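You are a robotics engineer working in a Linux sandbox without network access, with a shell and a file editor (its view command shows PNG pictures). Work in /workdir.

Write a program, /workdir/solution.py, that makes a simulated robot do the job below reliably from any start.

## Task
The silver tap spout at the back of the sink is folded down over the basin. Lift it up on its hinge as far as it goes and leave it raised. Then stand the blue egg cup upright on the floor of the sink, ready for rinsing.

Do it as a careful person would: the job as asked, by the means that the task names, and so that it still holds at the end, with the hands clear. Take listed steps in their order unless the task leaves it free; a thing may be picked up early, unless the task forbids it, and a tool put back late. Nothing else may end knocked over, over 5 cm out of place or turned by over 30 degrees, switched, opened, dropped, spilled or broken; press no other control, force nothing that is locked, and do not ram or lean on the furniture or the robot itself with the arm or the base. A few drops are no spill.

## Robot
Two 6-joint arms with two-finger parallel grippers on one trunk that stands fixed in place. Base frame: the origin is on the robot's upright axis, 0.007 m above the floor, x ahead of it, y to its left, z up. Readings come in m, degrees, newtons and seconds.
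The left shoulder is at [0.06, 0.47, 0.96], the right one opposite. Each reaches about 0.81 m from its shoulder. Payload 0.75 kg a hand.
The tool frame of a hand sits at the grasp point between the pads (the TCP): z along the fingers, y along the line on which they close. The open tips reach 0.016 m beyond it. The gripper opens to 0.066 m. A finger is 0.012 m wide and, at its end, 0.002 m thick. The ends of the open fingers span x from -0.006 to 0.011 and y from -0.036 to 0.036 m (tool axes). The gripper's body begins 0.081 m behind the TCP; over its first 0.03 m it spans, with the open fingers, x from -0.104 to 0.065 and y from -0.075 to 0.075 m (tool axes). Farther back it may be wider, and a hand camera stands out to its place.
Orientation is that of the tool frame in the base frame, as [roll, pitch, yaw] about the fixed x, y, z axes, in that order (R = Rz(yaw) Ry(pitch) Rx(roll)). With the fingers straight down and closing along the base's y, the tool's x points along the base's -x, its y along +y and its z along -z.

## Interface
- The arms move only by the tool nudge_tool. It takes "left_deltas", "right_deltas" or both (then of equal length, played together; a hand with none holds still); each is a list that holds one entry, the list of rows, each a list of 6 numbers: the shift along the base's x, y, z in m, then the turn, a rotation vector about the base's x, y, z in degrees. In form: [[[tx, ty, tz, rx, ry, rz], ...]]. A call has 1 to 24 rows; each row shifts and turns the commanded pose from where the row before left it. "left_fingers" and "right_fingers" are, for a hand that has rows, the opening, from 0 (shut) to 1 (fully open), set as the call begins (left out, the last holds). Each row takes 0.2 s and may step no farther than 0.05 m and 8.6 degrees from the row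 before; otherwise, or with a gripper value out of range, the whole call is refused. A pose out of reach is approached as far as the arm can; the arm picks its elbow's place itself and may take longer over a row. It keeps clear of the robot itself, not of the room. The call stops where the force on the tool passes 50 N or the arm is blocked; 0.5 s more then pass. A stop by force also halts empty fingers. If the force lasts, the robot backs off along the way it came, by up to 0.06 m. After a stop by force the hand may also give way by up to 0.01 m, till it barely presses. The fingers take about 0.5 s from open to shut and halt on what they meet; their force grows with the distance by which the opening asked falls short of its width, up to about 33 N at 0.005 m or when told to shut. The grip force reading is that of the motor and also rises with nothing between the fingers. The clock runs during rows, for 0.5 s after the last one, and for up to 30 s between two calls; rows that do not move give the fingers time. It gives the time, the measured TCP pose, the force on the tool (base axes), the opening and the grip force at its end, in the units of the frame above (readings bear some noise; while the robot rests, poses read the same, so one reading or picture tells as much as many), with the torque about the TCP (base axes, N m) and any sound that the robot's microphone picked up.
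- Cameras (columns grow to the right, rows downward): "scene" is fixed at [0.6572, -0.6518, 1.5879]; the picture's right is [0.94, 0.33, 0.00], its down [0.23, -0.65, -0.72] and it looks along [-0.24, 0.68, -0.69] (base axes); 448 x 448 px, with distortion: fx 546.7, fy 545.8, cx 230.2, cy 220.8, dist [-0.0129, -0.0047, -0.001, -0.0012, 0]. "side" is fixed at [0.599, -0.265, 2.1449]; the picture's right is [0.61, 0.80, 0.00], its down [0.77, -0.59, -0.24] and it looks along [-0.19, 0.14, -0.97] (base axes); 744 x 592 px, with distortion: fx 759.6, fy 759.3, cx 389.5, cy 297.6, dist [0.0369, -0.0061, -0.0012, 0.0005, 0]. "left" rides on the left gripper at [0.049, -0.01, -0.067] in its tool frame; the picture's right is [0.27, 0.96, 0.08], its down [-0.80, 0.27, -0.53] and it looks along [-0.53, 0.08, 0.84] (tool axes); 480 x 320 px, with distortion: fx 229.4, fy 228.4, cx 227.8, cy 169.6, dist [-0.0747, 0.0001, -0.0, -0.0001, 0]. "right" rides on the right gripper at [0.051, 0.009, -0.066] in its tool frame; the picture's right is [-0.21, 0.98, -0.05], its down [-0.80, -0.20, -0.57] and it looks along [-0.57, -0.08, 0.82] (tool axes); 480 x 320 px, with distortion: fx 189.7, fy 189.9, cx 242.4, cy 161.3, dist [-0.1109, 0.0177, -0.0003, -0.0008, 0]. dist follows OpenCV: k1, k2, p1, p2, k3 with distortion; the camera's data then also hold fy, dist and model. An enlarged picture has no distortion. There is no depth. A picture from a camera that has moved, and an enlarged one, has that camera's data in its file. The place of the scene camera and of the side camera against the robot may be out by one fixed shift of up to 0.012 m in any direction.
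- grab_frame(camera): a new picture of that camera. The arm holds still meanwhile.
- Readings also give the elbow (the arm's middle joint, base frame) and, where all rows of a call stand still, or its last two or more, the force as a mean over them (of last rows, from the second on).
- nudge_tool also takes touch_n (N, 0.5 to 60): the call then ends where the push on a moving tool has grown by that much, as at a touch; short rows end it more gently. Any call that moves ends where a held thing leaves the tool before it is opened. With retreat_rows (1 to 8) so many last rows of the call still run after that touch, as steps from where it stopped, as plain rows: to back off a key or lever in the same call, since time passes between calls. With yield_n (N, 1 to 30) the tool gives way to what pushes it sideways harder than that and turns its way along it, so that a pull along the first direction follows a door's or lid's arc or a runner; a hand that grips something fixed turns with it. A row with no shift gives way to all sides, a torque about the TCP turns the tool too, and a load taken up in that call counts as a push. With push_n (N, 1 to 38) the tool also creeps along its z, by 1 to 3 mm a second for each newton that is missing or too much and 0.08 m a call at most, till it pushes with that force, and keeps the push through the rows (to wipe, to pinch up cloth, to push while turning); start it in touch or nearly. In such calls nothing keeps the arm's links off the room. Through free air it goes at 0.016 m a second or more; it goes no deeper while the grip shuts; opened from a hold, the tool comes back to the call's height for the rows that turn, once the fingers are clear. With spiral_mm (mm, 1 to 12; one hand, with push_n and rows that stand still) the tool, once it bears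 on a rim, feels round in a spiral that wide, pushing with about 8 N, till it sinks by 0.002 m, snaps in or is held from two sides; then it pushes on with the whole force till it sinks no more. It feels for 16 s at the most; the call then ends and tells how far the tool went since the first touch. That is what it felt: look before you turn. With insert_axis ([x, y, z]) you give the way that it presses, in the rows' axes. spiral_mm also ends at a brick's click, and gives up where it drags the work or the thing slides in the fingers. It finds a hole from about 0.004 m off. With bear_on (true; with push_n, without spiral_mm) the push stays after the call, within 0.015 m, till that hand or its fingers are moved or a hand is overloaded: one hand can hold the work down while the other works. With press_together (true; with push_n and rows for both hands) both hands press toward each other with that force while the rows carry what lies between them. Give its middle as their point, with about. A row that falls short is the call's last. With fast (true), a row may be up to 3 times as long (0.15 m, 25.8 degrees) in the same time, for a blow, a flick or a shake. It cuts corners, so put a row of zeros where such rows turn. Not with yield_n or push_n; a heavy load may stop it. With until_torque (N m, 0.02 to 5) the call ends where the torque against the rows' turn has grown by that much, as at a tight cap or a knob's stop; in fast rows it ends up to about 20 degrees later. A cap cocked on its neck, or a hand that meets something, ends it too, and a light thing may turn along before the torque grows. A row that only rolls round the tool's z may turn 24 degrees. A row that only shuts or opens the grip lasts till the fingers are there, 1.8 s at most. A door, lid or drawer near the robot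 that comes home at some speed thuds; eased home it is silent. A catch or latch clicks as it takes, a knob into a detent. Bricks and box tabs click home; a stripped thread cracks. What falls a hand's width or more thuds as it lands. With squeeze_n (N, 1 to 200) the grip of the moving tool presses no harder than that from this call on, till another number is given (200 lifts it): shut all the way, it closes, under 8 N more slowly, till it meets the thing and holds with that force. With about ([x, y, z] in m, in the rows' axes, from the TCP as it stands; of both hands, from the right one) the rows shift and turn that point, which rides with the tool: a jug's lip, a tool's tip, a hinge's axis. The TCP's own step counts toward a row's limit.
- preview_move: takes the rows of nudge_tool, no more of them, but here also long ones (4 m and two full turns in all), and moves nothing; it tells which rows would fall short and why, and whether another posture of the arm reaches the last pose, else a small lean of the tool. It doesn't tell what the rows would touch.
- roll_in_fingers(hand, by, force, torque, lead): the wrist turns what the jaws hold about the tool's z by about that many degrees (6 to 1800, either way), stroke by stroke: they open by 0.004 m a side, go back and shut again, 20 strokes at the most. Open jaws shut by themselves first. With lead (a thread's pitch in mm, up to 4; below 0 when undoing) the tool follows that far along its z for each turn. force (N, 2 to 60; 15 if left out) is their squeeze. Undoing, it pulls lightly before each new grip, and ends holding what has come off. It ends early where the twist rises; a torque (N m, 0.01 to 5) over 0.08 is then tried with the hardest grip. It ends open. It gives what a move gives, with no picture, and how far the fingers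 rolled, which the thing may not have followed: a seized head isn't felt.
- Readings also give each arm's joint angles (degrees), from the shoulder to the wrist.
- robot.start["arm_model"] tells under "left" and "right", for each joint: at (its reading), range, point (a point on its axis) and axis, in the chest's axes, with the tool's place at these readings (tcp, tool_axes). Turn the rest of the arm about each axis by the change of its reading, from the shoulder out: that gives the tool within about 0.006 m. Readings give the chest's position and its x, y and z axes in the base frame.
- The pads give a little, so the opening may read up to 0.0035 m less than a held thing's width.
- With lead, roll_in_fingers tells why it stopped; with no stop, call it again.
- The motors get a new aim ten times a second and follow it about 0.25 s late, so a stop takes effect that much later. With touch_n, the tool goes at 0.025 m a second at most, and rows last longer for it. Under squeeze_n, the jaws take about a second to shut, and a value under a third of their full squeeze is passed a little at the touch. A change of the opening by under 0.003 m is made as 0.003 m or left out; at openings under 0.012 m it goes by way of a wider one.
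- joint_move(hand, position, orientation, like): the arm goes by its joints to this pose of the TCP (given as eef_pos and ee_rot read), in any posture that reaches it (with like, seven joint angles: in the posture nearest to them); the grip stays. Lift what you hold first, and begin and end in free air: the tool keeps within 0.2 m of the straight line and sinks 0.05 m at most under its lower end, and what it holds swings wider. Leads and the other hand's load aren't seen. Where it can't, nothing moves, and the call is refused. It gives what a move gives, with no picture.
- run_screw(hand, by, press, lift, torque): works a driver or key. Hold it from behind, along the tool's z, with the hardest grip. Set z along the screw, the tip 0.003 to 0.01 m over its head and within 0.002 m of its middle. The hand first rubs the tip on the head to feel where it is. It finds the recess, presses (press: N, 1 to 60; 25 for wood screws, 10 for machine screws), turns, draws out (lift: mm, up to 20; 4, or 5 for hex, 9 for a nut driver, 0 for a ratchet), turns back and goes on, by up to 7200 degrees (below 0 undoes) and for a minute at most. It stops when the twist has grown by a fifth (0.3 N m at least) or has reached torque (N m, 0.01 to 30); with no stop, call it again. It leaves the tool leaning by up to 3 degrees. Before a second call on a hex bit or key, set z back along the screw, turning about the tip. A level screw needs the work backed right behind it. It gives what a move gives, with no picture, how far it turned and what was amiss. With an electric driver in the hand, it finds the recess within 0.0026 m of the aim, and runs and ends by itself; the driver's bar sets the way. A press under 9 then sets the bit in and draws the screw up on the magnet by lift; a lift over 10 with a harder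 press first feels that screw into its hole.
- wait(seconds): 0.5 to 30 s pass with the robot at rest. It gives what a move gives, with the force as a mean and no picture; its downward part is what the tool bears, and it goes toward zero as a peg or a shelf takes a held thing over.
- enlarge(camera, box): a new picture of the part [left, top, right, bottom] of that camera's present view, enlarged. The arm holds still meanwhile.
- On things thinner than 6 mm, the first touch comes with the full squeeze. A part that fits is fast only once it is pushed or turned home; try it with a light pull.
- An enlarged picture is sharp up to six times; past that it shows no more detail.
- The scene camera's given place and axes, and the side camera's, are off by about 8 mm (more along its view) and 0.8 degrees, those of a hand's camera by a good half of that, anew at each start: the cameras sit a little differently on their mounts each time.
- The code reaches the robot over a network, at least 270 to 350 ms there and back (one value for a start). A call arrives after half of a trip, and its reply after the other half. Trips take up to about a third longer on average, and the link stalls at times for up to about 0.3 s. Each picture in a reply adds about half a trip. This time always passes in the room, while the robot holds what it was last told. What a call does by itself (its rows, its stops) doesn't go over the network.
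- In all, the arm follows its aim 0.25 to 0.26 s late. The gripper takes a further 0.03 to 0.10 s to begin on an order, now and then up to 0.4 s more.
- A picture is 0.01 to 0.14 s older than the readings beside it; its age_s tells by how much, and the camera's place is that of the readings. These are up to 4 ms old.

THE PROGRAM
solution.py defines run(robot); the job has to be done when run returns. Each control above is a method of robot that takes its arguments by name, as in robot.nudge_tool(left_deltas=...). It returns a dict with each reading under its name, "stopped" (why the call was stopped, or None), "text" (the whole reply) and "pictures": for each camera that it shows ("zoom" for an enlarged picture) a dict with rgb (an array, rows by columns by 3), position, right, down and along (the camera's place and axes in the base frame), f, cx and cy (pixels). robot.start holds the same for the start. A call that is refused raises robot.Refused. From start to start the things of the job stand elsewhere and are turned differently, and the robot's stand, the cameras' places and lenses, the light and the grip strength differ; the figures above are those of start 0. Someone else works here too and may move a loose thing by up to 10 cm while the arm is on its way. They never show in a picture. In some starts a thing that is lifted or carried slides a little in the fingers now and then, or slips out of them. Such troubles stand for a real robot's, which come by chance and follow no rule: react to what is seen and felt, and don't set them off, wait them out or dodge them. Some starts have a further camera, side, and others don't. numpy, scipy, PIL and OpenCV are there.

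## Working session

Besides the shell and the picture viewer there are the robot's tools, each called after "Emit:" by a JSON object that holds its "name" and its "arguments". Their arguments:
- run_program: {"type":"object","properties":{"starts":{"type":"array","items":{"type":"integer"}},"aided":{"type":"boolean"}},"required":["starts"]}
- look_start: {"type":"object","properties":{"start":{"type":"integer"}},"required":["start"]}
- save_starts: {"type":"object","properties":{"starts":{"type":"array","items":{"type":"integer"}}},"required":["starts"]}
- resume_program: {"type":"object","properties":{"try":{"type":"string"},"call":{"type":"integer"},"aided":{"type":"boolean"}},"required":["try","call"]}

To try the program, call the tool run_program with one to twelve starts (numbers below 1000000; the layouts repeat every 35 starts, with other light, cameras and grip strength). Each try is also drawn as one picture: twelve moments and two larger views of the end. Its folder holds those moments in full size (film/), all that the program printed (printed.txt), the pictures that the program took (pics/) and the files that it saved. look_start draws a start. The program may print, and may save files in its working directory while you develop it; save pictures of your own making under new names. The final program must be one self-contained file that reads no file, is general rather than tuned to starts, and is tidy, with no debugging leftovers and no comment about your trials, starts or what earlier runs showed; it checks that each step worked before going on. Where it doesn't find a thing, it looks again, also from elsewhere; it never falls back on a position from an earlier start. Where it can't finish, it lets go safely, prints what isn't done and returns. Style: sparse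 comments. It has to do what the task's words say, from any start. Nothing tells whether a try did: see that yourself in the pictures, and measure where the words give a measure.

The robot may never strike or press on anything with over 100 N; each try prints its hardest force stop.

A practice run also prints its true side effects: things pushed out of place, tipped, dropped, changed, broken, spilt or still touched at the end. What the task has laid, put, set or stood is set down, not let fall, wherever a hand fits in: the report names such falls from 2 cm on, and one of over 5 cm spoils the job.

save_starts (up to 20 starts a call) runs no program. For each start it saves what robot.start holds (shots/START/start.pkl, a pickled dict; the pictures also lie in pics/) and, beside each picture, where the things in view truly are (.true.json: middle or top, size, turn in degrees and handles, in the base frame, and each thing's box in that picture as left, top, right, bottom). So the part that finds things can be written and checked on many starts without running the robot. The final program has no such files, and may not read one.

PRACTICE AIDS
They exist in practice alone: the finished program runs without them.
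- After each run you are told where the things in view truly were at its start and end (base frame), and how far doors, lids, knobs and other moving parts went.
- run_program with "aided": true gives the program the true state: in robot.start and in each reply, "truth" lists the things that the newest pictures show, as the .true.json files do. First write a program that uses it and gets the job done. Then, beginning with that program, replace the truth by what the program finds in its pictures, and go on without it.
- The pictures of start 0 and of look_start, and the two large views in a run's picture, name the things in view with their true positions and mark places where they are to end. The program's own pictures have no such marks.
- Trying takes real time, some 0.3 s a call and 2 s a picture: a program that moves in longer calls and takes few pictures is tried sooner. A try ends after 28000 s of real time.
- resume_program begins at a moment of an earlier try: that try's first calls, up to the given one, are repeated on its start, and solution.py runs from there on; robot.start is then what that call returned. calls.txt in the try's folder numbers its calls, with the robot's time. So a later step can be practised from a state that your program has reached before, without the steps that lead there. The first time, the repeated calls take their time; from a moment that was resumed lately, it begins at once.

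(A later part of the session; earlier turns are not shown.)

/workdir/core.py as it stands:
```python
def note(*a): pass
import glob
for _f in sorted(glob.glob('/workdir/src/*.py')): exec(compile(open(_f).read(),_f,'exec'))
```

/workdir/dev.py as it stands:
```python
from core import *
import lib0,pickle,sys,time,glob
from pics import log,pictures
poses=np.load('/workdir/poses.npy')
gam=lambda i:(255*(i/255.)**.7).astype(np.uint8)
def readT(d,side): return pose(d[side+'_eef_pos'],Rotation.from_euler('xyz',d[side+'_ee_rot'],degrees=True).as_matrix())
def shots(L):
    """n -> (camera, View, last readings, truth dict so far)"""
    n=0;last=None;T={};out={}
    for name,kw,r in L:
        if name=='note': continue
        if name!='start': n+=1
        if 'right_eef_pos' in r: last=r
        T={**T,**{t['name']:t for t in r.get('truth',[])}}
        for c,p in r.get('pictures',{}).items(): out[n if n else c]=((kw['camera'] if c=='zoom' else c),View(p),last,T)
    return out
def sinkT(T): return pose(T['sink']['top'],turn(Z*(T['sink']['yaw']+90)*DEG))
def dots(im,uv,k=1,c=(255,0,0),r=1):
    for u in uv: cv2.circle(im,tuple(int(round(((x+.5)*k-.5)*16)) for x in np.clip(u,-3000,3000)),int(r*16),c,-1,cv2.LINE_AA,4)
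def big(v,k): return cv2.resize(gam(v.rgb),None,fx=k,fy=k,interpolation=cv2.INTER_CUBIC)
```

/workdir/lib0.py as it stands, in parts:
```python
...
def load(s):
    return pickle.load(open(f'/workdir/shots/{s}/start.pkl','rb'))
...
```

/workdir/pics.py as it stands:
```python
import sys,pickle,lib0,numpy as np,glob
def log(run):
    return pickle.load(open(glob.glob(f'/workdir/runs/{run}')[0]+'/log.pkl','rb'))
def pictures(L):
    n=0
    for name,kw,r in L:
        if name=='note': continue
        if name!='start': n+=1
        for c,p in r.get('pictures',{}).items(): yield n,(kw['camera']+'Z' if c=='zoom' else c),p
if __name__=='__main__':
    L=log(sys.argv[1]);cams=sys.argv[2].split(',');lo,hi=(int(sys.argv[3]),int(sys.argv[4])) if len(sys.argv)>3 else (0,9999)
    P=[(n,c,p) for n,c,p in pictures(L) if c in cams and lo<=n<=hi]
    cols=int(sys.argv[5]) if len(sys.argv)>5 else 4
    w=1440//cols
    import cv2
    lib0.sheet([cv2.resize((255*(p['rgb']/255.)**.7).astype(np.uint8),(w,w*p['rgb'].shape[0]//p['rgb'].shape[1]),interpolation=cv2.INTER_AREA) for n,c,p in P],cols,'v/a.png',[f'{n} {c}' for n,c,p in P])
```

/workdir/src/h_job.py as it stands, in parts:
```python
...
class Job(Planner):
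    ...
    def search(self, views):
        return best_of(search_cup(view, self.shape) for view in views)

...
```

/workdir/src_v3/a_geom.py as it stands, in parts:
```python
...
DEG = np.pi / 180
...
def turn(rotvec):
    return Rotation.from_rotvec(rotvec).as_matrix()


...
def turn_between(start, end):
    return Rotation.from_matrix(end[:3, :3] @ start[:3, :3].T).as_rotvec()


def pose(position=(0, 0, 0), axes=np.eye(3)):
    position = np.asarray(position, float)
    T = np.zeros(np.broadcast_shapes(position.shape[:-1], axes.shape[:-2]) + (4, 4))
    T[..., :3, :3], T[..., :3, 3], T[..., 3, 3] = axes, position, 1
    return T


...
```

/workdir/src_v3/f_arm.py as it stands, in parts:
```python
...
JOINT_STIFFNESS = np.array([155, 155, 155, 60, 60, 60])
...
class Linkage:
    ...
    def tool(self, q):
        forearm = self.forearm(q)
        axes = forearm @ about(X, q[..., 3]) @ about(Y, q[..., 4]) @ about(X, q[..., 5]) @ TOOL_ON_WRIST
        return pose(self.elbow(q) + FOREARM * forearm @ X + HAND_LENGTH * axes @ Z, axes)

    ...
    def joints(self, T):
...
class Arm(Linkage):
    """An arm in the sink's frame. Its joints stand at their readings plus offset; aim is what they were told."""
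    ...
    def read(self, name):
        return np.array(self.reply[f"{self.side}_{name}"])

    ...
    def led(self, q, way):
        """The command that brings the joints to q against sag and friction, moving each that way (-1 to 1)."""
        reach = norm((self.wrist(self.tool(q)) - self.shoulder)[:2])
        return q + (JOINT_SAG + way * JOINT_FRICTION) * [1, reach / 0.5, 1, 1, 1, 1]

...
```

Emit:
{"name": "run_program", "arguments": {"starts": [1000,1001,1002,1003]}}

```text
start 1000: the program ran to its end; ended at 198 s after 94 calls; force stops 0; side effects: none; picture: runs/024_start1000/film.png
truly, at the start (base frame, m): tap spout middle [0.631, -0.118, 0.901], turned to 52.0 degrees (shut 0.0, open 52.0); egg cup middle [0.315, 0.129, 0.909], turned 72.0 degrees; sink top [0.506, -0.096, 0.761], turned -86.0 degrees; right igniter button middle [0.39, 0.289, 0.874], slid to -0.0 (shut 0.0, open 0.003); right hob knob middle [0.369, 0.323, 0.874], turned to 0.0 degrees (shut 0.0, open 150.0); sink plug middle [0.517, -0.101, 0.77], turned -111.0 degrees; plug chain middle [0.591, -0.141, 0.785]; hand shower middle [0.658, 0.049, 0.929], turned -86.0 degrees; pan support middle [0.513, 0.422, 0.899], turned -86.0 degrees; cutlery drawer middle [0.453, -0.112, 0.68], slid to 0.0 (shut 0.0, open 0.31)
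truly, at the end (base frame, m): tap spout middle [0.666, -0.116, 0.975], turned to 0.0 degrees (shut 0.0, open 52.0); egg cup middle [0.485, -0.014, 0.793], turned 75.0 degrees; sink top [0.506, -0.096, 0.761], turned -86.0 degrees; left hob knob middle [0.356, 0.497, 0.874], turned to 0.0 degrees (shut 0.0, open 150.0); left igniter button middle [0.371, 0.534, 0.874], slid to -0.0 (shut 0.0, open 0.003); right hob knob middle [0.369, 0.323, 0.874], turned to 0.0 degrees (shut 0.0, open 150.0); wire clip middle [0.458, 0.48, 0.871], turned -86.0 degrees; right igniter button middle [0.39, 0.289, 0.874], slid to -0.0 (shut 0.0, open 0.003); pan support middle [0.513, 0.422, 0.899], turned -86.0 degrees
truly, parts that move: tap spout turns from 0 (shut) to 52 (open) degrees: 52 at the start, 0 to 52 on the way, 0 at the end; right igniter button slides from 0 (shut) to 3 (open) mm: -0 at the start, -0 to -0 on the way, -0 at the end; right hob knob turns from 0 (shut) to 150 (open) degrees: 0 at the start, 0 to 0 on the way, 0 at the end; cutlery drawer slides from 0 (shut) to 310 (open) mm: 0 at the start, 0 to 0 on the way, 0 at the end; left hob knob turns from 0 (shut) to 150 (open) degrees: 0 at the start, 0 to 0 on the way, 0 at the end; left igniter button slides from 0 (shut) to 3 (open) mm: -0 at the start, -0 to -0 on the way, -0 at the end; tap knob turns from 0 (shut) to 90 (open) degrees: -0 at the start, -0 to -0 on the way, -0 at the end; shower valve knob turns from 0 (shut) to 90 (open) degrees: 0 at the start, 0 to 0 on the way, 0 at the end
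Done: the spout is raised and the egg cup stands in the sink.

start 1001: the program ran to its end; ended at 191 s after 89 calls; force stops 1, the hardest at 50 N; side effects: none; picture: runs/024_start1001/film.png
truly, at the start (base frame, m): tap spout middle [0.717, -0.18, 0.894], turned to 52.0 degrees (shut 0.0, open 52.0); egg cup middle [0.474, 0.073, 0.899], turned 75.0 degrees; sink top [0.592, -0.158, 0.754], turned -86.0 degrees; right igniter button middle [0.477, 0.227, 0.867], slid to -0.0 (shut 0.0, open 0.003); right hob knob middle [0.456, 0.261, 0.867], turned to 0.0 degrees (shut 0.0, open 150.0); sink plug middle [0.603, -0.162, 0.763], turned -111.0 degrees
truly, at the end (base frame, m): tap spout middle [0.752, -0.178, 0.968], turned to 0.0 degrees (shut 0.0, open 52.0); egg cup middle [0.614, -0.089, 0.783], turned 62.0 degrees; sink top [0.592, -0.158, 0.754], turned -86.0 degrees; left hob knob middle [0.443, 0.436, 0.867], turned to 0.0 degrees (shut 0.0, open 150.0); left igniter button middle [0.458, 0.473, 0.867], slid to -0.0 (shut 0.0, open 0.003); right hob knob middle [0.456, 0.261, 0.867], turned to 0.0 degrees (shut 0.0, open 150.0); wire clip middle [0.546, 0.419, 0.864], turned -86.0 degrees
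truly, parts that move: tap spout turns from 0 (shut) to 52 (open) degrees: 52 at the start, -0 to 52 on the way, 0 at the end; right igniter button slides from 0 (shut) to 3 (open) mm: -0 at the start, -0 to -0 on the way, -0 at the end; right hob knob turns from 0 (shut) to 150 (open) degrees: 0 at the start, 0 to 0 on the way, 0 at the end; left hob knob turns from 0 (shut) to 150 (open) degrees: 0 at the start, 0 to 0 on the way, 0 at the end; left igniter button slides from 0 (shut) to 3 (open) mm: -0 at the start, -0 to -0 on the way, -0 at the end; cutlery drawer slides from 0 (shut) to 310 (open) mm: 0 at the start, 0 to 0 on the way, 0 at the end; shower valve knob turns from 0 (shut) to 90 (open) degrees: 0 at the start, 0 to 0 on the way, 0 at the end; tap knob turns from 0 (shut) to 90 (open) degrees: -0 at the start, -0 to -0 on the way, -0 at the end
Done: the spout is raised and the egg cup stands in the sink.

start 1002: the program ran to its end; ended at 141 s after 63 calls; force stops 0; side effects: none; picture: runs/024_start1002/film.png
truly, at the start (base frame, m): tap spout middle [0.673, -0.114, 0.888], turned to 52.0 degrees (shut 0.0, open 52.0); egg cup middle [0.376, 0.161, 0.894], turned -87.0 degrees; sink top [0.548, -0.087, 0.748], turned -88.0 degrees; right igniter button middle [0.446, 0.302, 0.861], slid to -0.0 (shut 0.0, open 0.003); right hob knob middle [0.427, 0.337, 0.861], turned to 0.0 degrees (shut 0.0, open 150.0); sink plug middle [0.559, -0.092, 0.757], turned -113.0 degrees
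truly, at the end (base frame, m): tap spout middle [0.708, -0.112, 0.962], turned to -0.0 degrees (shut 0.0, open 52.0); egg cup middle [0.376, 0.161, 0.894], turned -87.0 degrees; sink top [0.548, -0.087, 0.748], turned -88.0 degrees; left hob knob middle [0.419, 0.511, 0.861], turned to 0.0 degrees (shut 0.0, open 150.0); left igniter button middle [0.436, 0.548, 0.861], slid to -0.0 (shut 0.0, open 0.003); right hob knob middle [0.427, 0.337, 0.861], turned to 0.0 degrees (shut 0.0, open 150.0); right igniter button middle [0.446, 0.302, 0.861], slid to -0.0 (shut 0.0, open 0.003); pan support middle [0.574, 0.43, 0.886], turned -88.0 degrees
truly, parts that move: tap spout turns from 0 (shut) to 52 (open) degrees: 52 at the start, -0 to 52 on the way, -0 at the end; right igniter button slides from 0 (shut) to 3 (open) mm: -0 at the start, -0 to -0 on the way, -0 at the end; right hob knob turns from 0 (shut) to 150 (open) degrees: 0 at the start, 0 to 0 on the way, 0 at the end; left hob knob turns from 0 (shut) to 150 (open) degrees: 0 at the start, 0 to 0 on the way, 0 at the end; left igniter button slides from 0 (shut) to 3 (open) mm: -0 at the start, -0 to -0 on the way, -0 at the end; cutlery drawer slides from 0 (shut) to 310 (open) mm: 0 at the start, 0 to 0 on the way, 0 at the end; shower valve knob turns from 0 (shut) to 90 (open) degrees: 0 at the start, 0 to 0 on the way, 0 at the end; tap knob turns from 0 (shut) to 90 (open) degrees: -0 at the start, -0 to -0 on the way, -0 at the end
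Not done: raise the spout and stand the egg cup in the sink, because no camera shows the spout.

start 1003: the program ran to its end; ended at 157 s after 69 calls; force stops 0; side effects: none; picture: runs/024_start1003/film.png
truly, at the start (base frame, m): tap spout middle [0.677, -0.192, 0.898], turned to 52.0 degrees (shut 0.0, open 52.0); egg cup middle [0.427, 0.082, 0.906], turned 165.0 degrees; sink top [0.556, -0.152, 0.758], turned -94.0 degrees; right igniter button middle [0.499, 0.247, 0.871], slid to -0.0 (shut 0.0, open 0.003); right hob knob middle [0.484, 0.283, 0.871], turned to 0.0 degrees (shut 0.0, open 150.0); sink plug middle [0.567, -0.157, 0.766], turned -119.0 degrees; plug chain middle [0.635, -0.208, 0.782]
truly, at the end (base frame, m): tap spout middle [0.712, -0.195, 0.972], turned to 0.0 degrees (shut 0.0, open 52.0); egg cup middle [0.427, 0.082, 0.906], turned 165.0 degrees; sink top [0.556, -0.152, 0.758], turned -94.0 degrees; left hob knob middle [0.497, 0.458, 0.871], turned to 0.0 degrees (shut 0.0, open 150.0); left igniter button middle [0.517, 0.492, 0.871], slid to -0.0 (shut 0.0, open 0.003); right hob knob middle [0.484, 0.283, 0.871], turned to 0.0 degrees (shut 0.0, open 150.0)
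truly, parts that move: tap spout turns from 0 (shut) to 52 (open) degrees: 52 at the start, -0 to 52 on the way, 0 at the end; right igniter button slides from 0 (shut) to 3 (open) mm: -0 at the start, -0 to -0 on the way, -0 at the end; right hob knob turns from 0 (shut) to 150 (open) degrees: 0 at the start, 0 to 0 on the way, 0 at the end; left hob knob turns from 0 (shut) to 150 (open) degrees: 0 at the start, 0 to 0 on the way, 0 at the end; left igniter button slides from 0 (shut) to 3 (open) mm: -0 at the start, -0 to -0 on the way, -0 at the end; cutlery drawer slides from 0 (shut) to 310 (open) mm: 0 at the start, 0 to 0 on the way, 0 at the end; tap knob turns from 0 (shut) to 90 (open) degrees: -0 at the start, -0 to -0 on the way, -0 at the end; shower valve knob turns from 0 (shut) to 90 (open) degrees: 0 at the start, 0 to 0 on the way, 0 at the end
Not done: raise the spout and stand the egg cup in the sink, because no camera shows the spout.
```

```bash
cd /workdir && python3 sum.py 024 | cut -c1-200; for s in 1000 1001 1002 1003; do echo == $s; grep -B1 'spout seen' runs/024_start$s/notes.txt | grep views | cut -c1-220;  grep 'spout views' runs/024_start$s/notes.txt | tail -1 | cut -c1-220; done; cat pics.py | tail -8; grep -n 'grab' runs/024_start1002/calls.txt | tail -9 | cut -c1-60
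```

```text
1000 | ok | seen 1,53,53v4 | arc 19 f5 end 47 | grasp 1.22 | near 0.9 | held 45°96 45°95 45°92 | low -1.7 | leftx1
1001 | ok | seen 2,52,53 | arc 22 f25 end 47 | grasp 1.24,1.22 | near 0.85 | held 40°95 36°96 36°95 | low 2.1 | blockedx10 | forcex1 | leftx1
1002 | Not done: raise the spout and stand the egg cup in the sink, because no camera shows the s | seen 3v3 | arc 19 f4 end 48 | grasp  | near 0 | held  | low  | leftx1
1003 | Not done: raise the spout and stand the egg cup in the sink, because no camera shows the s | seen 1v6 | arc 19 f4 end 49 | grasp  | near 0 | held  | low  | leftx1
== 1000
[12]   spout views [(1, 0.4, 0.29)] 1 0.06
[46]   spout views [(53, 0.28, 0.3), (53, 0.48, 0.05)] 53 0.043
[93]   spout views [(52, 0.26, 0.3), (53, 0.49, 0.05), (53, 0.3, 0.11), (53, 0.43, 0.01)] 53 0.041
[93]   spout views [(52, 0.26, 0.3), (53, 0.49, 0.05), (53, 0.3, 0.11), (53, 0.43, 0.01)] 53 0.041
== 1001
[13]   spout views [(2, 0.46, 0.32)] 2 0.044
[48]   spout views [(52, 0.44, 0.32)] 52 0.05
[88]   spout views [(53, 0.44, 0.32)] 53 0.049
[88]   spout views [(53, 0.44, 0.32)] 53 0.049
== 1002
[16]   spout views [(3, 0.3, 0.04), (7, 0.44, 0.03), (3, 0.47, 0.14)] 3 0.052
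[62]   spout views [(24, 0.13, 0.05), (52, 0.5, 0.04), (51, 0.3, 0.14), (52, 0.47, 0.03), (45, 0.39, 0.08), (20, 0.1, 0.22), (45, 0.45, 0.16), (53, 0.57, 0.17)] 51 0.036
== 1003
[22]   spout views [(4, 0.34, 0.03), (5, 0.42, 0.03), (57, 0.3, 0.14), (3, 0.44, 0.01), (3, 0.45, 0.08), (1, 0.25, 0.2)] 1 0.05
[68]   spout views [(25, 0.11, 0.03), (54, 0.45, 0.03), (49, 0.32, 0.14), (55, 0.5, 0.01), (54, 0.42, 0.08), (28, 0.12, 0.2), (33, 0.37, 0.01), (54, 0.42, 0.08)] 54 0.022
        for c,p in r.get('pictures',{}).items(): yield n,(kw['camera']+'Z' if c=='zoom' else c),p
if __name__=='__main__':
    L=log(sys.argv[1]);cams=sys.argv[2].split(',');lo,hi=(int(sys.argv[3]),int(sys.argv[4])) if len(sys.argv)>3 else (0,9999)
    P=[(n,c,p) for n,c,p in pictures(L) if c in cams and lo<=n<=hi]
    cols=int(sys.argv[5]) if len(sys.argv)>5 else 4
    w=1440//cols
    import cv2
    lib0.sheet([cv2.resize((255*(p['rgb']/255.)**.7).astype(np.uint8),(w,w*p['rgb'].shape[0]//p['rgb'].shape[1]),interpolation=cv2.INTER_AREA) for n,c,p in P],cols,'v/a.png',[f'{n} {c}' for n,c,p in P])
16:16 40.8 s grab_frame
48:48 101.8 s grab_frame
50:50 106.8 s grab_frame
52:52 111.1 s grab_frame
54:54 115.8 s grab_frame
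56:56 120.0 s grab_frame
58:58 125.1 s grab_frame
60:60 130.3 s grab_frame
62:62 134.8 s grab_frame
```

```bash
cd /workdir; for r in 020_start50 024_start1001; do grep ' arc ' runs/$r/notes.txt | awk '{printf "%s/%s ",$3,$5}'; echo; done; grep ' arc ' runs/020_start50/notes.txt | sed -n 3,11p | cut -c1-70;  grep ' arc ' runs/024_start1001/notes.txt | sed -n 3,22p | cut -c1-70; python3 - <<'E'
import pickle
L=pickle.load(open('/workdir/runs/020_start50/log.pkl','rb'))
B=[(kw,r) for n,kw,r in L if n=='nudge_tool' and r['stopped'] and 'blocked' in r['stopped']]
print(B[8][0]);print(B[8][1]['text'][:1500]);print([round(b[1]['clock']-a[1]['clock'],1) for a,b in zip(B,B[1:])])
E
```

```text
-1.5/2 0.1/2 0.6/3 0.7/5 0.7/8 1.0/10 1.1/13 1.8/15 2.2/17 2.4/19 3.9/22 3.9/23 4.5/26 4.9/28 5.4/30 6.0/32 6.4/32 6.6/32 9.9/34 9.7/34 10.0/37 11.7/37 16.6/37 21.8/36 29.8/36 38.3/33 46.9/30 48.5/27 48.4/26 48.5/28 48.5/31 48.5/33 
-1.2/2 -0.9/1 0.6/4 1.2/5 1.3/7 1.4/10 1.9/12 2.6/14 2.0/16 4.8/19 6.4/20 5.9/21 9.1/24 13.3/24 17.4/24 20.5/24 26.5/25 32.5/23 40.9/22 47.5/19 47.6/15 47.4/17 
[22]   arc 0.6 f 3 [ 17.1  16.6 -20.1] 0.0124 156.5 -0.0 
[23]   arc 0.7 f 5 [ 13.9  14.2 -20.9] 0.0124 156.6 -0.1 
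[24]   arc 0.7 f 8 [  9.4  10.8 -23.8] 0.0124 156.5 -0.1 
[25]   arc 1.0 f 10 [ 10.6  11.4 -26.2] 0.012 156.9 0.2 
[26]   arc 1.1 f 13 [  7.1  10.2 -30. ] 0.012 156.8 0.3 
[27]   arc 1.8 f 15 [ -1.6   3.5 -32.6] 0.0116 156.9 0.3 
[28]   arc 2.2 f 17 [-0.1  0.2  1.3] 0.012 156.8 1.5 
[29]   arc 2.4 f 19 [-3.3 -2.8  1.2] 0.012 156.7 1.7 
[30]   arc 3.9 f 22 [ 0.1 -0.1  0.8] 0.0128 156.4 3.0 
[21]   arc 0.6 f 4 [ 11.2   6.7 -15.7] 0.0121 155.4 0.2 
[22]   arc 1.2 f 5 [ 18.7  13.2 -19.6] 0.0121 155.3 -0.1 
[23]   arc 1.3 f 7 [ 10.1   9.1 -23. ] 0.0121 155.3 -0.1 
[24]   arc 1.4 f 10 [  9.1   8.9 -24.1] 0.0124 155.2 0.1 
[25]   arc 1.9 f 12 [  4.7   7.1 -20.8] 0.0124 154.8 -0.2 
[26]   arc 2.6 f 14 [ -2.    4.1 -30. ] 0.0124 154.7 -0.1 
[27]   arc 2.0 f 16 [1.9 1.3 4. ] 0.0059 155.6 -0.2 
[28]   arc 4.8 f 19 [-1.3 -0.8 -1.3] 0.0127 152.1 -0.1 
[29]   arc 6.4 f 20 [-0.9  0.2 -0.4] 0.013 150.5 0.1 
[30]   arc 5.9 f 21 [-1.6 -1.1 -0.6] 0.0115 151.1 -0.5 
[31]   arc 9.1 f 24 [1.4 0.7 0.4] 0.0133 147.6 0.0 
[32]   arc 13.3 f 24 [ 1.4  1.7 -0.9] 0.0143 144.3 -0.1 
[33]   arc 17.4 f 24 [ 1.6  0.9 -0.7] 0.0139 141.0 -0.3 
[34]   arc 20.5 f 24 [3.6 2.7 1.2] 0.0133 139.4 -0.6 
[35]   arc 26.5 f 25 [4.9 3.3 0.3] 0.0127 138.7 -0.2 
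[36]   arc 32.5 f 23 [10.6  5.8 -0.2] 0.0121 138.9 -0.5 
[37]   arc 40.9 f 22 [-4.2 -2.7 -2.3] 0.0121 143.0 -1.8 
[38]   arc 47.5 f 19 [  3.2   5.  -26.3] 0.0127 149.2 -3.2 
[39]   arc 47.6 f 15 [-36.  -14.5 -21.7] 0.0118 149.0 -2.5 
[40]   arc 47.4 f 17 [ 0.1 -0.1 -1.1] 0.0121 148.4 -2.4 
{'right_deltas': [[[0.005662408075879477, -0.0004810289344610724, 0.03703804850502984, 1.8532162808371555, -2.995399761660604, -0.06377015633539107], [0.005662408075879477, -0.0004810289344610724, 0.03703804850502984, 1.8532162808371555, -2.995399761660604, -0.06377015633539107], [0.0023029815854963553, -0.00351139912869472, 0.03770938308821553, 1.7827798626673799, -3.0472483252620535, -0.14618551181522021], [0.0023029815854963553, -0.00351139912869472, 0.03770938308821553, 1.7827798626673799, -3.0472483252620535, -0.14618551181522021]]]}
clock: 69.0
left_eef_pos: [0.1871, 0.477, 1.1194]
left_ee_rot: [179.4, -0.2, -176.7]
left_ft_force: [-1.6, 1.9, -1.8]
left_torque: [-0.08, 0.07, -0.05]
left_grip_width: 0.066
left_grasp_force: 0.1
left_joint angles: [-2.2, -41.9, 0.0, 113.2, -0.6, 109.0, 0.8]
left_elbow: [-0.096, 0.4639, 1.2231]
right_eef_pos: [0.6043, -0.1352, 0.888]
right_ee_rot: [-162.6, 69.8, -158.7]
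right_ft_force: [-0.3, -0.4, -0.7]
right_torque: [0.01, 0.15, 0.29]
right_grip_width: 0.0136
right_grasp_force: 9.8
right_joint angles: [42.4, 42.7, 0.0, 85.7, -107.7, 39.2, 121.3]
right_elbow: [0.2421, -0.3029, 1.1401]
right joints allow a turn about the tool's z of: [50.0, -290.0]
chest position: [-0.0, -0.0001, 0.9601]
chest axes: [[1.0, 0.0, 0.0002], [0.0, 1.0, 0.0001], [-0.0002, -0.0001, 1.0]]
stops so far: 9
stopped in row 4 (right hand): the arm was blocked (hand on something outside); the commanded pose is now the measured one
[2.1, 2.0, 1.9, 2.0, 1.8, 1.8, 1.9, 1.8, 1.8, 1.8, 3.2, 1.9, 1.8, 1.8, 1.8, 1.9, 1.9]
```

```bash
cd /workdir && grep -A12 ' arc 38.3' runs/020_start50/notes.txt | cut -c1-150; grep -n 'stalls >=' runs/020_start50/solution.py; python3 - <<'E'
import pickle,numpy as np
L=[l for l in pickle.load(open('/workdir/runs/020_start50/log.pkl','rb')) if l[0] not in('note','start')]
for n in range(45,53):
    kw,r=L[n-1][1:];print(n,np.sum(kw['right_deltas'][0],0).round(3),r['right_joint angles'],r['right_torque'])
E
```

```text
[45]   arc 38.3 f 33 [9.1 5.3 0.4] 0.0116 142.7 1.7 
[46] ODD {'stopped': 'stopped in row 4 (right hand): the arm was blocked (hand on something outside); the commanded pose is now the measured one'}
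[46]   arc 46.9 f 30 [ 2.5  1.1 -0.8] 0.0124 144.1 -1.3 
[47]   arc 48.5 f 27 [-31.8  -9.7 -32.5] 0.0124 144.0 -2.1 
[48]   arc 48.4 f 26 [-19.5 -14.4  -0.4] 0.0124 143.9 -1.6 
[49]   arc 48.5 f 28 [-0.5  1.  -0.4] 0.0124 143.9 -1.7 
[50]   arc 48.5 f 31 [ 3.1  6.3 -4.1] 0.0124 144.0 -1.7 
[51]   arc 48.5 f 33 [-7.3 -3.1 -7.3] 0.0124 143.9 -1.5 
[53]    move r 6 [0.0515 0.0104 0.0633] err [ -10.7   21.5 -113.1] [-4.2  9.2  1.7] q [ 44.  51.  74. -76.  33.  86.]
[55]   route [0, 1] [1.24]
[57]    move r 29 [-0.4078 -0.2349  0.3717] err [1.  0.1 4. ] [-0.2 -0.2  0.1] q [ 47. -42. 112.  -1. 109.  -4.]
[59]   spout views [(52, 0.58, 0.63), (51, 0.38, 0.28)] 52 0.356
[59] spout seen 52.0 2
1045:            if angle > SPOUT_TRAVEL - 12 * DEG and stalls >= (2 if stopped or norm(arm.read("ft_force")) > 31 else 4):
45 [ 0.016 -0.026  0.155  6.581 -9.291 -1.279] [39.3, 41.0, 0.0, 74.6, -97.6, 34.3, 104.4] [0.1, 0.16, 0.34]
46 [ 0.017 -0.028  0.135  5.732 -7.881 -1.197] [37.9, 41.0, 0.0, 70.5, -91.0, 31.9, 96.2] [0.02, 0.01, 0.37]
47 [ 0.011 -0.025  0.108  4.494 -6.647 -1.648] [37.5, 41.0, 0.0, 68.7, -84.6, 31.5, 89.8] [-0.47, 0.17, -0.28]
48 [ 0.002  0.001 -0.001 -0.013  0.259  0.135] [37.6, 41.0, 0.0, 68.4, -83.5, 31.4, 88.9] [-0.13, -0.06, -0.08]
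49 [ 0.    -0.002  0.008  0.266 -0.749 -0.201] [37.6, 41.0, 0.0, 68.3, -83.2, 31.4, 88.9] [-0.11, 0.25, -0.46]
50 [ 0.001 -0.002  0.007  0.23  -0.679 -0.186] [37.6, 41.0, 0.0, 68.4, -83.5, 31.4, 89.0] [-0.08, 0.15, -0.35]
51 [ 0.001 -0.003  0.008  0.246 -0.738 -0.204] [37.5, 41.0, 0.0, 68.4, -83.7, 31.4, 88.7] [0.03, 0.05, 0.43]
52 [-0.012  0.029 -0.11  -4.809  9.313  2.225] [38.9, 48.6, 0.0, 65.5, -77.7, 31.3, 82.9] [-0.02, -0.07, 0.17]
```

```bash
cd /workdir && python3 - <<'E'
import pickle,numpy as np,glob,collections,re
L=[l for l in pickle.load(open('/workdir/runs/020_start50/log.pkl','rb')) if l[0] not in('note','start')]
for n in range(46,54):
    kw,r=L[n-1][1:];print(n,r['clock'],r['right_eef_pos'],r['right_ft_force'],len(kw['right_deltas'][0]),[l for l in r['text'].split('\n') if not l.startswith(('left_','right_','chest','clock','right joints'))])
K=collections.Counter()
for f in glob.glob('runs/0[12]*/notes.txt'):
    for l in open(f):
        m=re.search(r'move r .* err \[(.*?)\]',l)
        if m and np.abs(np.array(m[1].split(),float)).max()>22: print(f[5:-10],l.strip()[:90])
E
```

```text
46 86.9 [0.661, -0.1363, 0.9771] [2.5, 1.1, -0.8] 4 ['stops so far: 18', 'stopped in row 4 (right hand): the arm was blocked (hand on something outside); the commanded pose is now the measured one']
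47 88.5 [0.6636, -0.1371, 0.9802] [-31.8, -9.7, -32.5] 4 ['stops so far: 18']
48 90.3 [0.6634, -0.1366, 0.98] [-19.5, -14.4, -0.4] 2 ['stops so far: 18']
49 91.7 [0.6635, -0.1365, 0.9802] [-0.5, 1.0, -0.4] 2 ['stops so far: 18']
50 93.0 [0.6635, -0.1366, 0.9802] [3.1, 6.3, -4.1] 2 ['stops so far: 18']
51 94.2 [0.6635, -0.1366, 0.9801] [-7.3, -3.1, -7.3] 2 ['stops so far: 18']
52 95.7 [0.6566, -0.1184, 0.9014] [-18.3, -15.6, 3.2] 3 ['stops so far: 18']
53 98.2 [0.591, -0.1006, 0.8153] [17.4, 15.2, -11.9] 8 ['stops so far: 18']
010_start22 [57]    move r 7 [ 0.0125 -0.0375  0.1376] err [ -8.6  -7.  -24.8] [-1.8  2.6  0.1] q [  4
010_start22 [79]    move r 8 [ 0.0109 -0.0397  0.1357] err [ -9.5  -9.7 -25.7] [-1.8  2.8  0.2] q [  4
010_start21 [90]    move r 1 [-0.1073  0.2356  0.1379] err [ -8.4  -7.  -22.5] [-2.2  2.  -0.1] q [51.
010_start17 [47]    move r 8 [ 0.0633 -0.0276  0.2579] err [ -3.6   0.8 -22.5] [-1.1  2.6  0.6] q [ 39
010_start17 [65]    move r 21 [0.009  0.0559 0.0592] err [-13.1  -8.  -22.4] [-1.5  3.4  0.2] q [ 36. 
010_start20 [74]    move r 1 [-0.194   0.2057  0.1766] err [ -6.5 -10.7 -23.3] [-2.3  1.9 -0.3] q [68.
010_start20 [107]    move r 26 [-0.3781 -0.2483  0.3848] err [ 5.7 -0.5 22.2] [ 1.7 -2.2 -1.2] q [ 49.
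020_start50 [53]    move r 6 [0.0515 0.0104 0.0633] err [ -10.7   21.5 -113.1] [-4.2  9.2  1.7] q [ 44
010_start12 [65]    move r 1 [-0.1405  0.2241  0.141 ] err [ -6.2  -8.6 -22.5] [-2.4  1.7  0.6] q [61.
010_start24 [50]    move r 7 [ 0.0636 -0.0291  0.2547] err [ -4.3  -2.4 -24.1] [-1.7  2.6  0.3] q [ 46
```

```bash
cd /workdir; cat > t.py <<'E'
from dev import *
rows=[]
for d in sorted(glob.glob('runs/01[89]_*')+glob.glob('runs/02[0-4]_*')):
    L=[l for l in pickle.load(open(d+'/log.pkl','rb')) if l[0]!='note']
    class F: start=L[0][2]
    a=Arm(F,'right',np.zeros(4))
    def est(r):
        a.reply=r;q=a.readings;T=a.as_read.tool(q);N=a.as_read.tool(q+1e-4*np.eye(6))
        J=np.array([np.r_[(n-T)[:3,3],turn_between(T,n)] for n in N])/1e-4
        return a.led(q,0)+J@np.r_[a.read('ft_force'),a.read('torque')]/JOINT_STIFFNESS,q
    cmd=None;free=None
    for n,(name,kw,r) in enumerate(L):
        if name!='nudge_tool' or 'right_deltas' not in kw: continue
        e,q=est(r)
        if r['stopped']: cmd=a.as_read.tool(a.led(q,0));rows.append((d[5:],n,-1,*((e-a.led(q,0))/DEG)));continue
        if cmd is not None and len(kw['right_deltas'][0])<=4:
            for s in np.array(kw['right_deltas'][0]): cmd=pose(cmd[:3,3]+s[:3],turn(s[3:]*DEG)@cmd[:3,:3])
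            c=a.as_read.joints(cmd);rows.append((d[5:],n,np.abs(c-a.led(q,0)).max()/DEG,*((e-c)/DEG)))
        else: cmd=a.as_read.tool(e)
R=np.array([r[2:] for r in rows])
for lo,hi in((-2,0),(0,2),(2,4),(4,30)):
    m=(R[:,0]>=lo)&(R[:,0]<hi);print(lo,hi,m.sum(),'p50',np.percentile(abs(R[m,1:]),50,0).round(2),'p95',np.percentile(abs(R[m,1:]),95,0).round(2))
for r in rows:
    if np.abs(r[3:]).max()>1.2:print(r[0],r[1],np.round(r[2:],1))
E
python3 t.py | head -40
```

```text
-2 0 86 p50 [0.15 0.16 0.27 0.18 0.4  0.06] p95 [0.48 0.45 0.92 0.57 1.19 0.12]
0 2 367 p50 [0.25 0.57 1.46 0.5  1.17 0.29] p95 [0.94 1.76 3.32 2.38 3.29 1.09]
2 4 332 p50 [0.53 1.79 1.64 0.45 2.   0.33] p95 [1.39 6.37 4.25 2.16 5.54 1.1 ]
4 30 70 p50 [1.48 7.54 1.66 0.82 4.45 0.37] p95 [ 3.24 14.74  8.18  5.51  7.77  1.2 ]
018_start10 18 [ 3.4  0.8  5.1 -1.5 -0.3 -3.8 -1. ]
018_start10 19 [ 3.6  1.   4.4 -1.6 -1.5 -3.1 -0.2]
018_start10 20 [ 3.5  1.3  6.   0.1  0.4 -4.  -0.9]
018_start10 21 [ 3.6  1.   6.4  2.3  1.2 -3.2 -0.5]
018_start10 22 [ 3.5  1.3  6.4  3.2  2.  -2.4 -0.7]
018_start10 23 [ 3.2  1.2  5.4  3.3  1.7 -1.6  0.2]
018_start10 24 [ 2.7  1.   4.3  2.8  1.8 -0.9 -0.6]
018_start10 25 [ 2.5  1.1  4.   2.4  0.9 -0.6  0.2]
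018_start10 26 [ 1.   0.6 -0.8  1.7  1.4  1.8 -1. ]
018_start10 28 [ 1.1 -0.2 -1.7  1.9  0.2  2.4  0.4]
018_start10 29 [ 1.1 -0.3 -1.8  1.8  0.8  2.7 -0.3]
018_start10 30 [ 1.  -0.1 -1.8  1.4  1.   2.4 -0.7]
018_start10 31 [ 1.  -0.1 -1.7  1.5  0.5  2.2 -0.4]
018_start10 32 [ 0.8 -0.5 -1.5  1.4  0.4  2.1 -0. ]
018_start10 33 [ 1.1 -0.5 -1.8  1.5  0.7  2.8 -0.3]
018_start10 34 [ 1.  -0.2 -1.4  2.1  0.7  2.4 -0.1]
018_start10 35 [ 0.8 -0.1 -1.1  1.6  1.4  1.7 -0.6]
018_start10 36 [ 1.   0.2 -0.8  3.   1.6  2.8  0.4]
018_start10 37 [ 1.4  0.4 -0.8  3.5  2.5  3.4  0.3]
018_start10 38 [1.8 1.1 0.7 4.6 3.9 4.3 0. ]
018_start10 39 [ 0.5 -0.4  0.3  1.7  0.9  2.  -0. ]
018_start10 60 [ 2.7  0.1  2.9 -4.1 -0.3 -6.1  0.9]
018_start10 61 [ 2.9 -0.5  1.8 -4.5  0.4 -6.6  0.4]
018_start10 62 [ 2.9 -0.2  1.8 -4.5  0.5 -6.5  0.4]
018_start10 69 [ 0.8  0.2  0.7  2.1 -0.3  1.7  0. ]
018_start10 70 [ 0.9  0.4  0.5  1.6 -0.7  1.9  0.4]
018_start10 71 [ 0.9  0.3  0.2  1.1 -0.   1.7  0. ]
018_start10 73 [ 0.5  0.4 -0.9  0.3  0.1  1.4  0.3]
018_start22 17 [ 3.3  0.8  4.9 -1.8 -0.9 -4.4  0.1]
018_start22 18 [ 4.   1.5  6.7 -0.9 -1.7 -4.8  1.3]
018_start22 19 [ 4.6  2.3  6.5 -1.8 -1.2 -5.8  0.6]
018_start22 20 [ 5.2  2.   8.1 -0.5 -0.8 -6.2  0.4]
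018_start22 21 [ 5.8  1.9  9.3  0.7  0.3 -6.5  0.6]
018_start22 22 [ 6.4  2.3 10.6  1.4  0.3 -7.4  1.3]
018_start22 23 [ 6.9  2.2 12.   2.4  0.6 -7.5  1.3]
018_start22 24 [ 7.6  2.4 14.8  4.6  2.3 -7.9  1.1]Traceback (most recent call last):
  File "/workdir/t.py", line 24, in <module>
    if np.abs(r[3:]).max()>1.2:print(r[0],r[1],np.round(r[2:],1))
                               ~~~~~^^^^^^^^^^^^^^^^^^^^^^^^^^^^^
BrokenPipeError: [Errno 32] Broken pipe
```

```bash
cd /workdir && sed -i "s/return a.led(q,0)+J@/return a.led(q,0)-J@/; s/max()>1.2:/max()>2.5:/" t.py && python3 t.py 2>&1 | head -24
```

```text
-2 0 86 p50 [0.15 0.16 0.27 0.18 0.4  0.06] p95 [0.48 0.45 0.92 0.57 1.19 0.12]
0 2 376 p50 [0.37 0.41 0.56 0.41 1.38 0.34] p95 [1.1  1.2  1.82 1.8  3.38 1.62]
2 4 352 p50 [0.38 0.51 0.56 0.6  1.82 0.44] p95 [1.49 2.3  2.78 2.72 5.49 2.61]
4 30 41 p50 [1.24 0.94 1.36 0.37 2.63 0.35] p95 [ 2.32  6.08  5.03  2.51 10.54  1.33]
018_start10 18 [ 1.8 -1.  -0.1 -0.1  2.   3.9 -0.9]
018_start10 19 [ 1.9 -1.1  1.   0.8  1.4  3.5 -0. ]
018_start10 20 [ 1.9 -0.9 -0.6 -0.3  1.4  3.6 -0.7]
018_start10 21 [ 2.  -0.6 -0.7 -1.   0.2  3.1 -0.4]
018_start10 37 [ 1.4  1.  -0.4 -0.7 -0.5 -3.1 -0. ]
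018_start10 38 [ 1.8  1.  -0.7 -2.  -0.3 -3.1 -0.1]
018_start10 60 [ 2.8  0.6  2.1  3.1 -0.5  6.1  0.5]
018_start10 61 [ 2.7  0.9  3.   4.3  0.1  6.4 -0. ]
018_start10 62 [ 2.7  0.6  3.   4.2 -0.   6.3 -0. ]
018_start22 17 [ 2.  -1.2  0.4 -0.   0.8  3.7 -0. ]
018_start22 18 [ 2.7 -1.6  0.1  0.3 -0.5  4.7  1.5]
018_start22 19 [ 3.3 -2.2  1.4  1.3  1.2  4.8  0.5]
018_start22 20 [ 3.9 -2.   1.   0.8  0.5  4.7  0.4]
018_start22 21 [ 4.5 -1.8  1.   0.3  0.2  4.8  0.3]
018_start22 22 [ 5.1 -2.   0.8  0.5 -0.   5.3  1. ]
018_start22 23 [ 5.7 -1.8  0.6  0.4 -0.5  5.7  0.9]
018_start22 24 [ 6.3 -1.9 -0.9 -1.4 -1.3  5.7  0.9]
018_start22 42 [ 6.1 -0.2 -1.7 -3.4 -1.7  0.2  0.3]
018_start22 43 [ 5.   0.6 -2.4 -3.4 -2.3 -2.6  0.5]
018_start22 45 [ 5.8  0.9 -2.5 -3.7 -2.  -2.5 -0.5]
```

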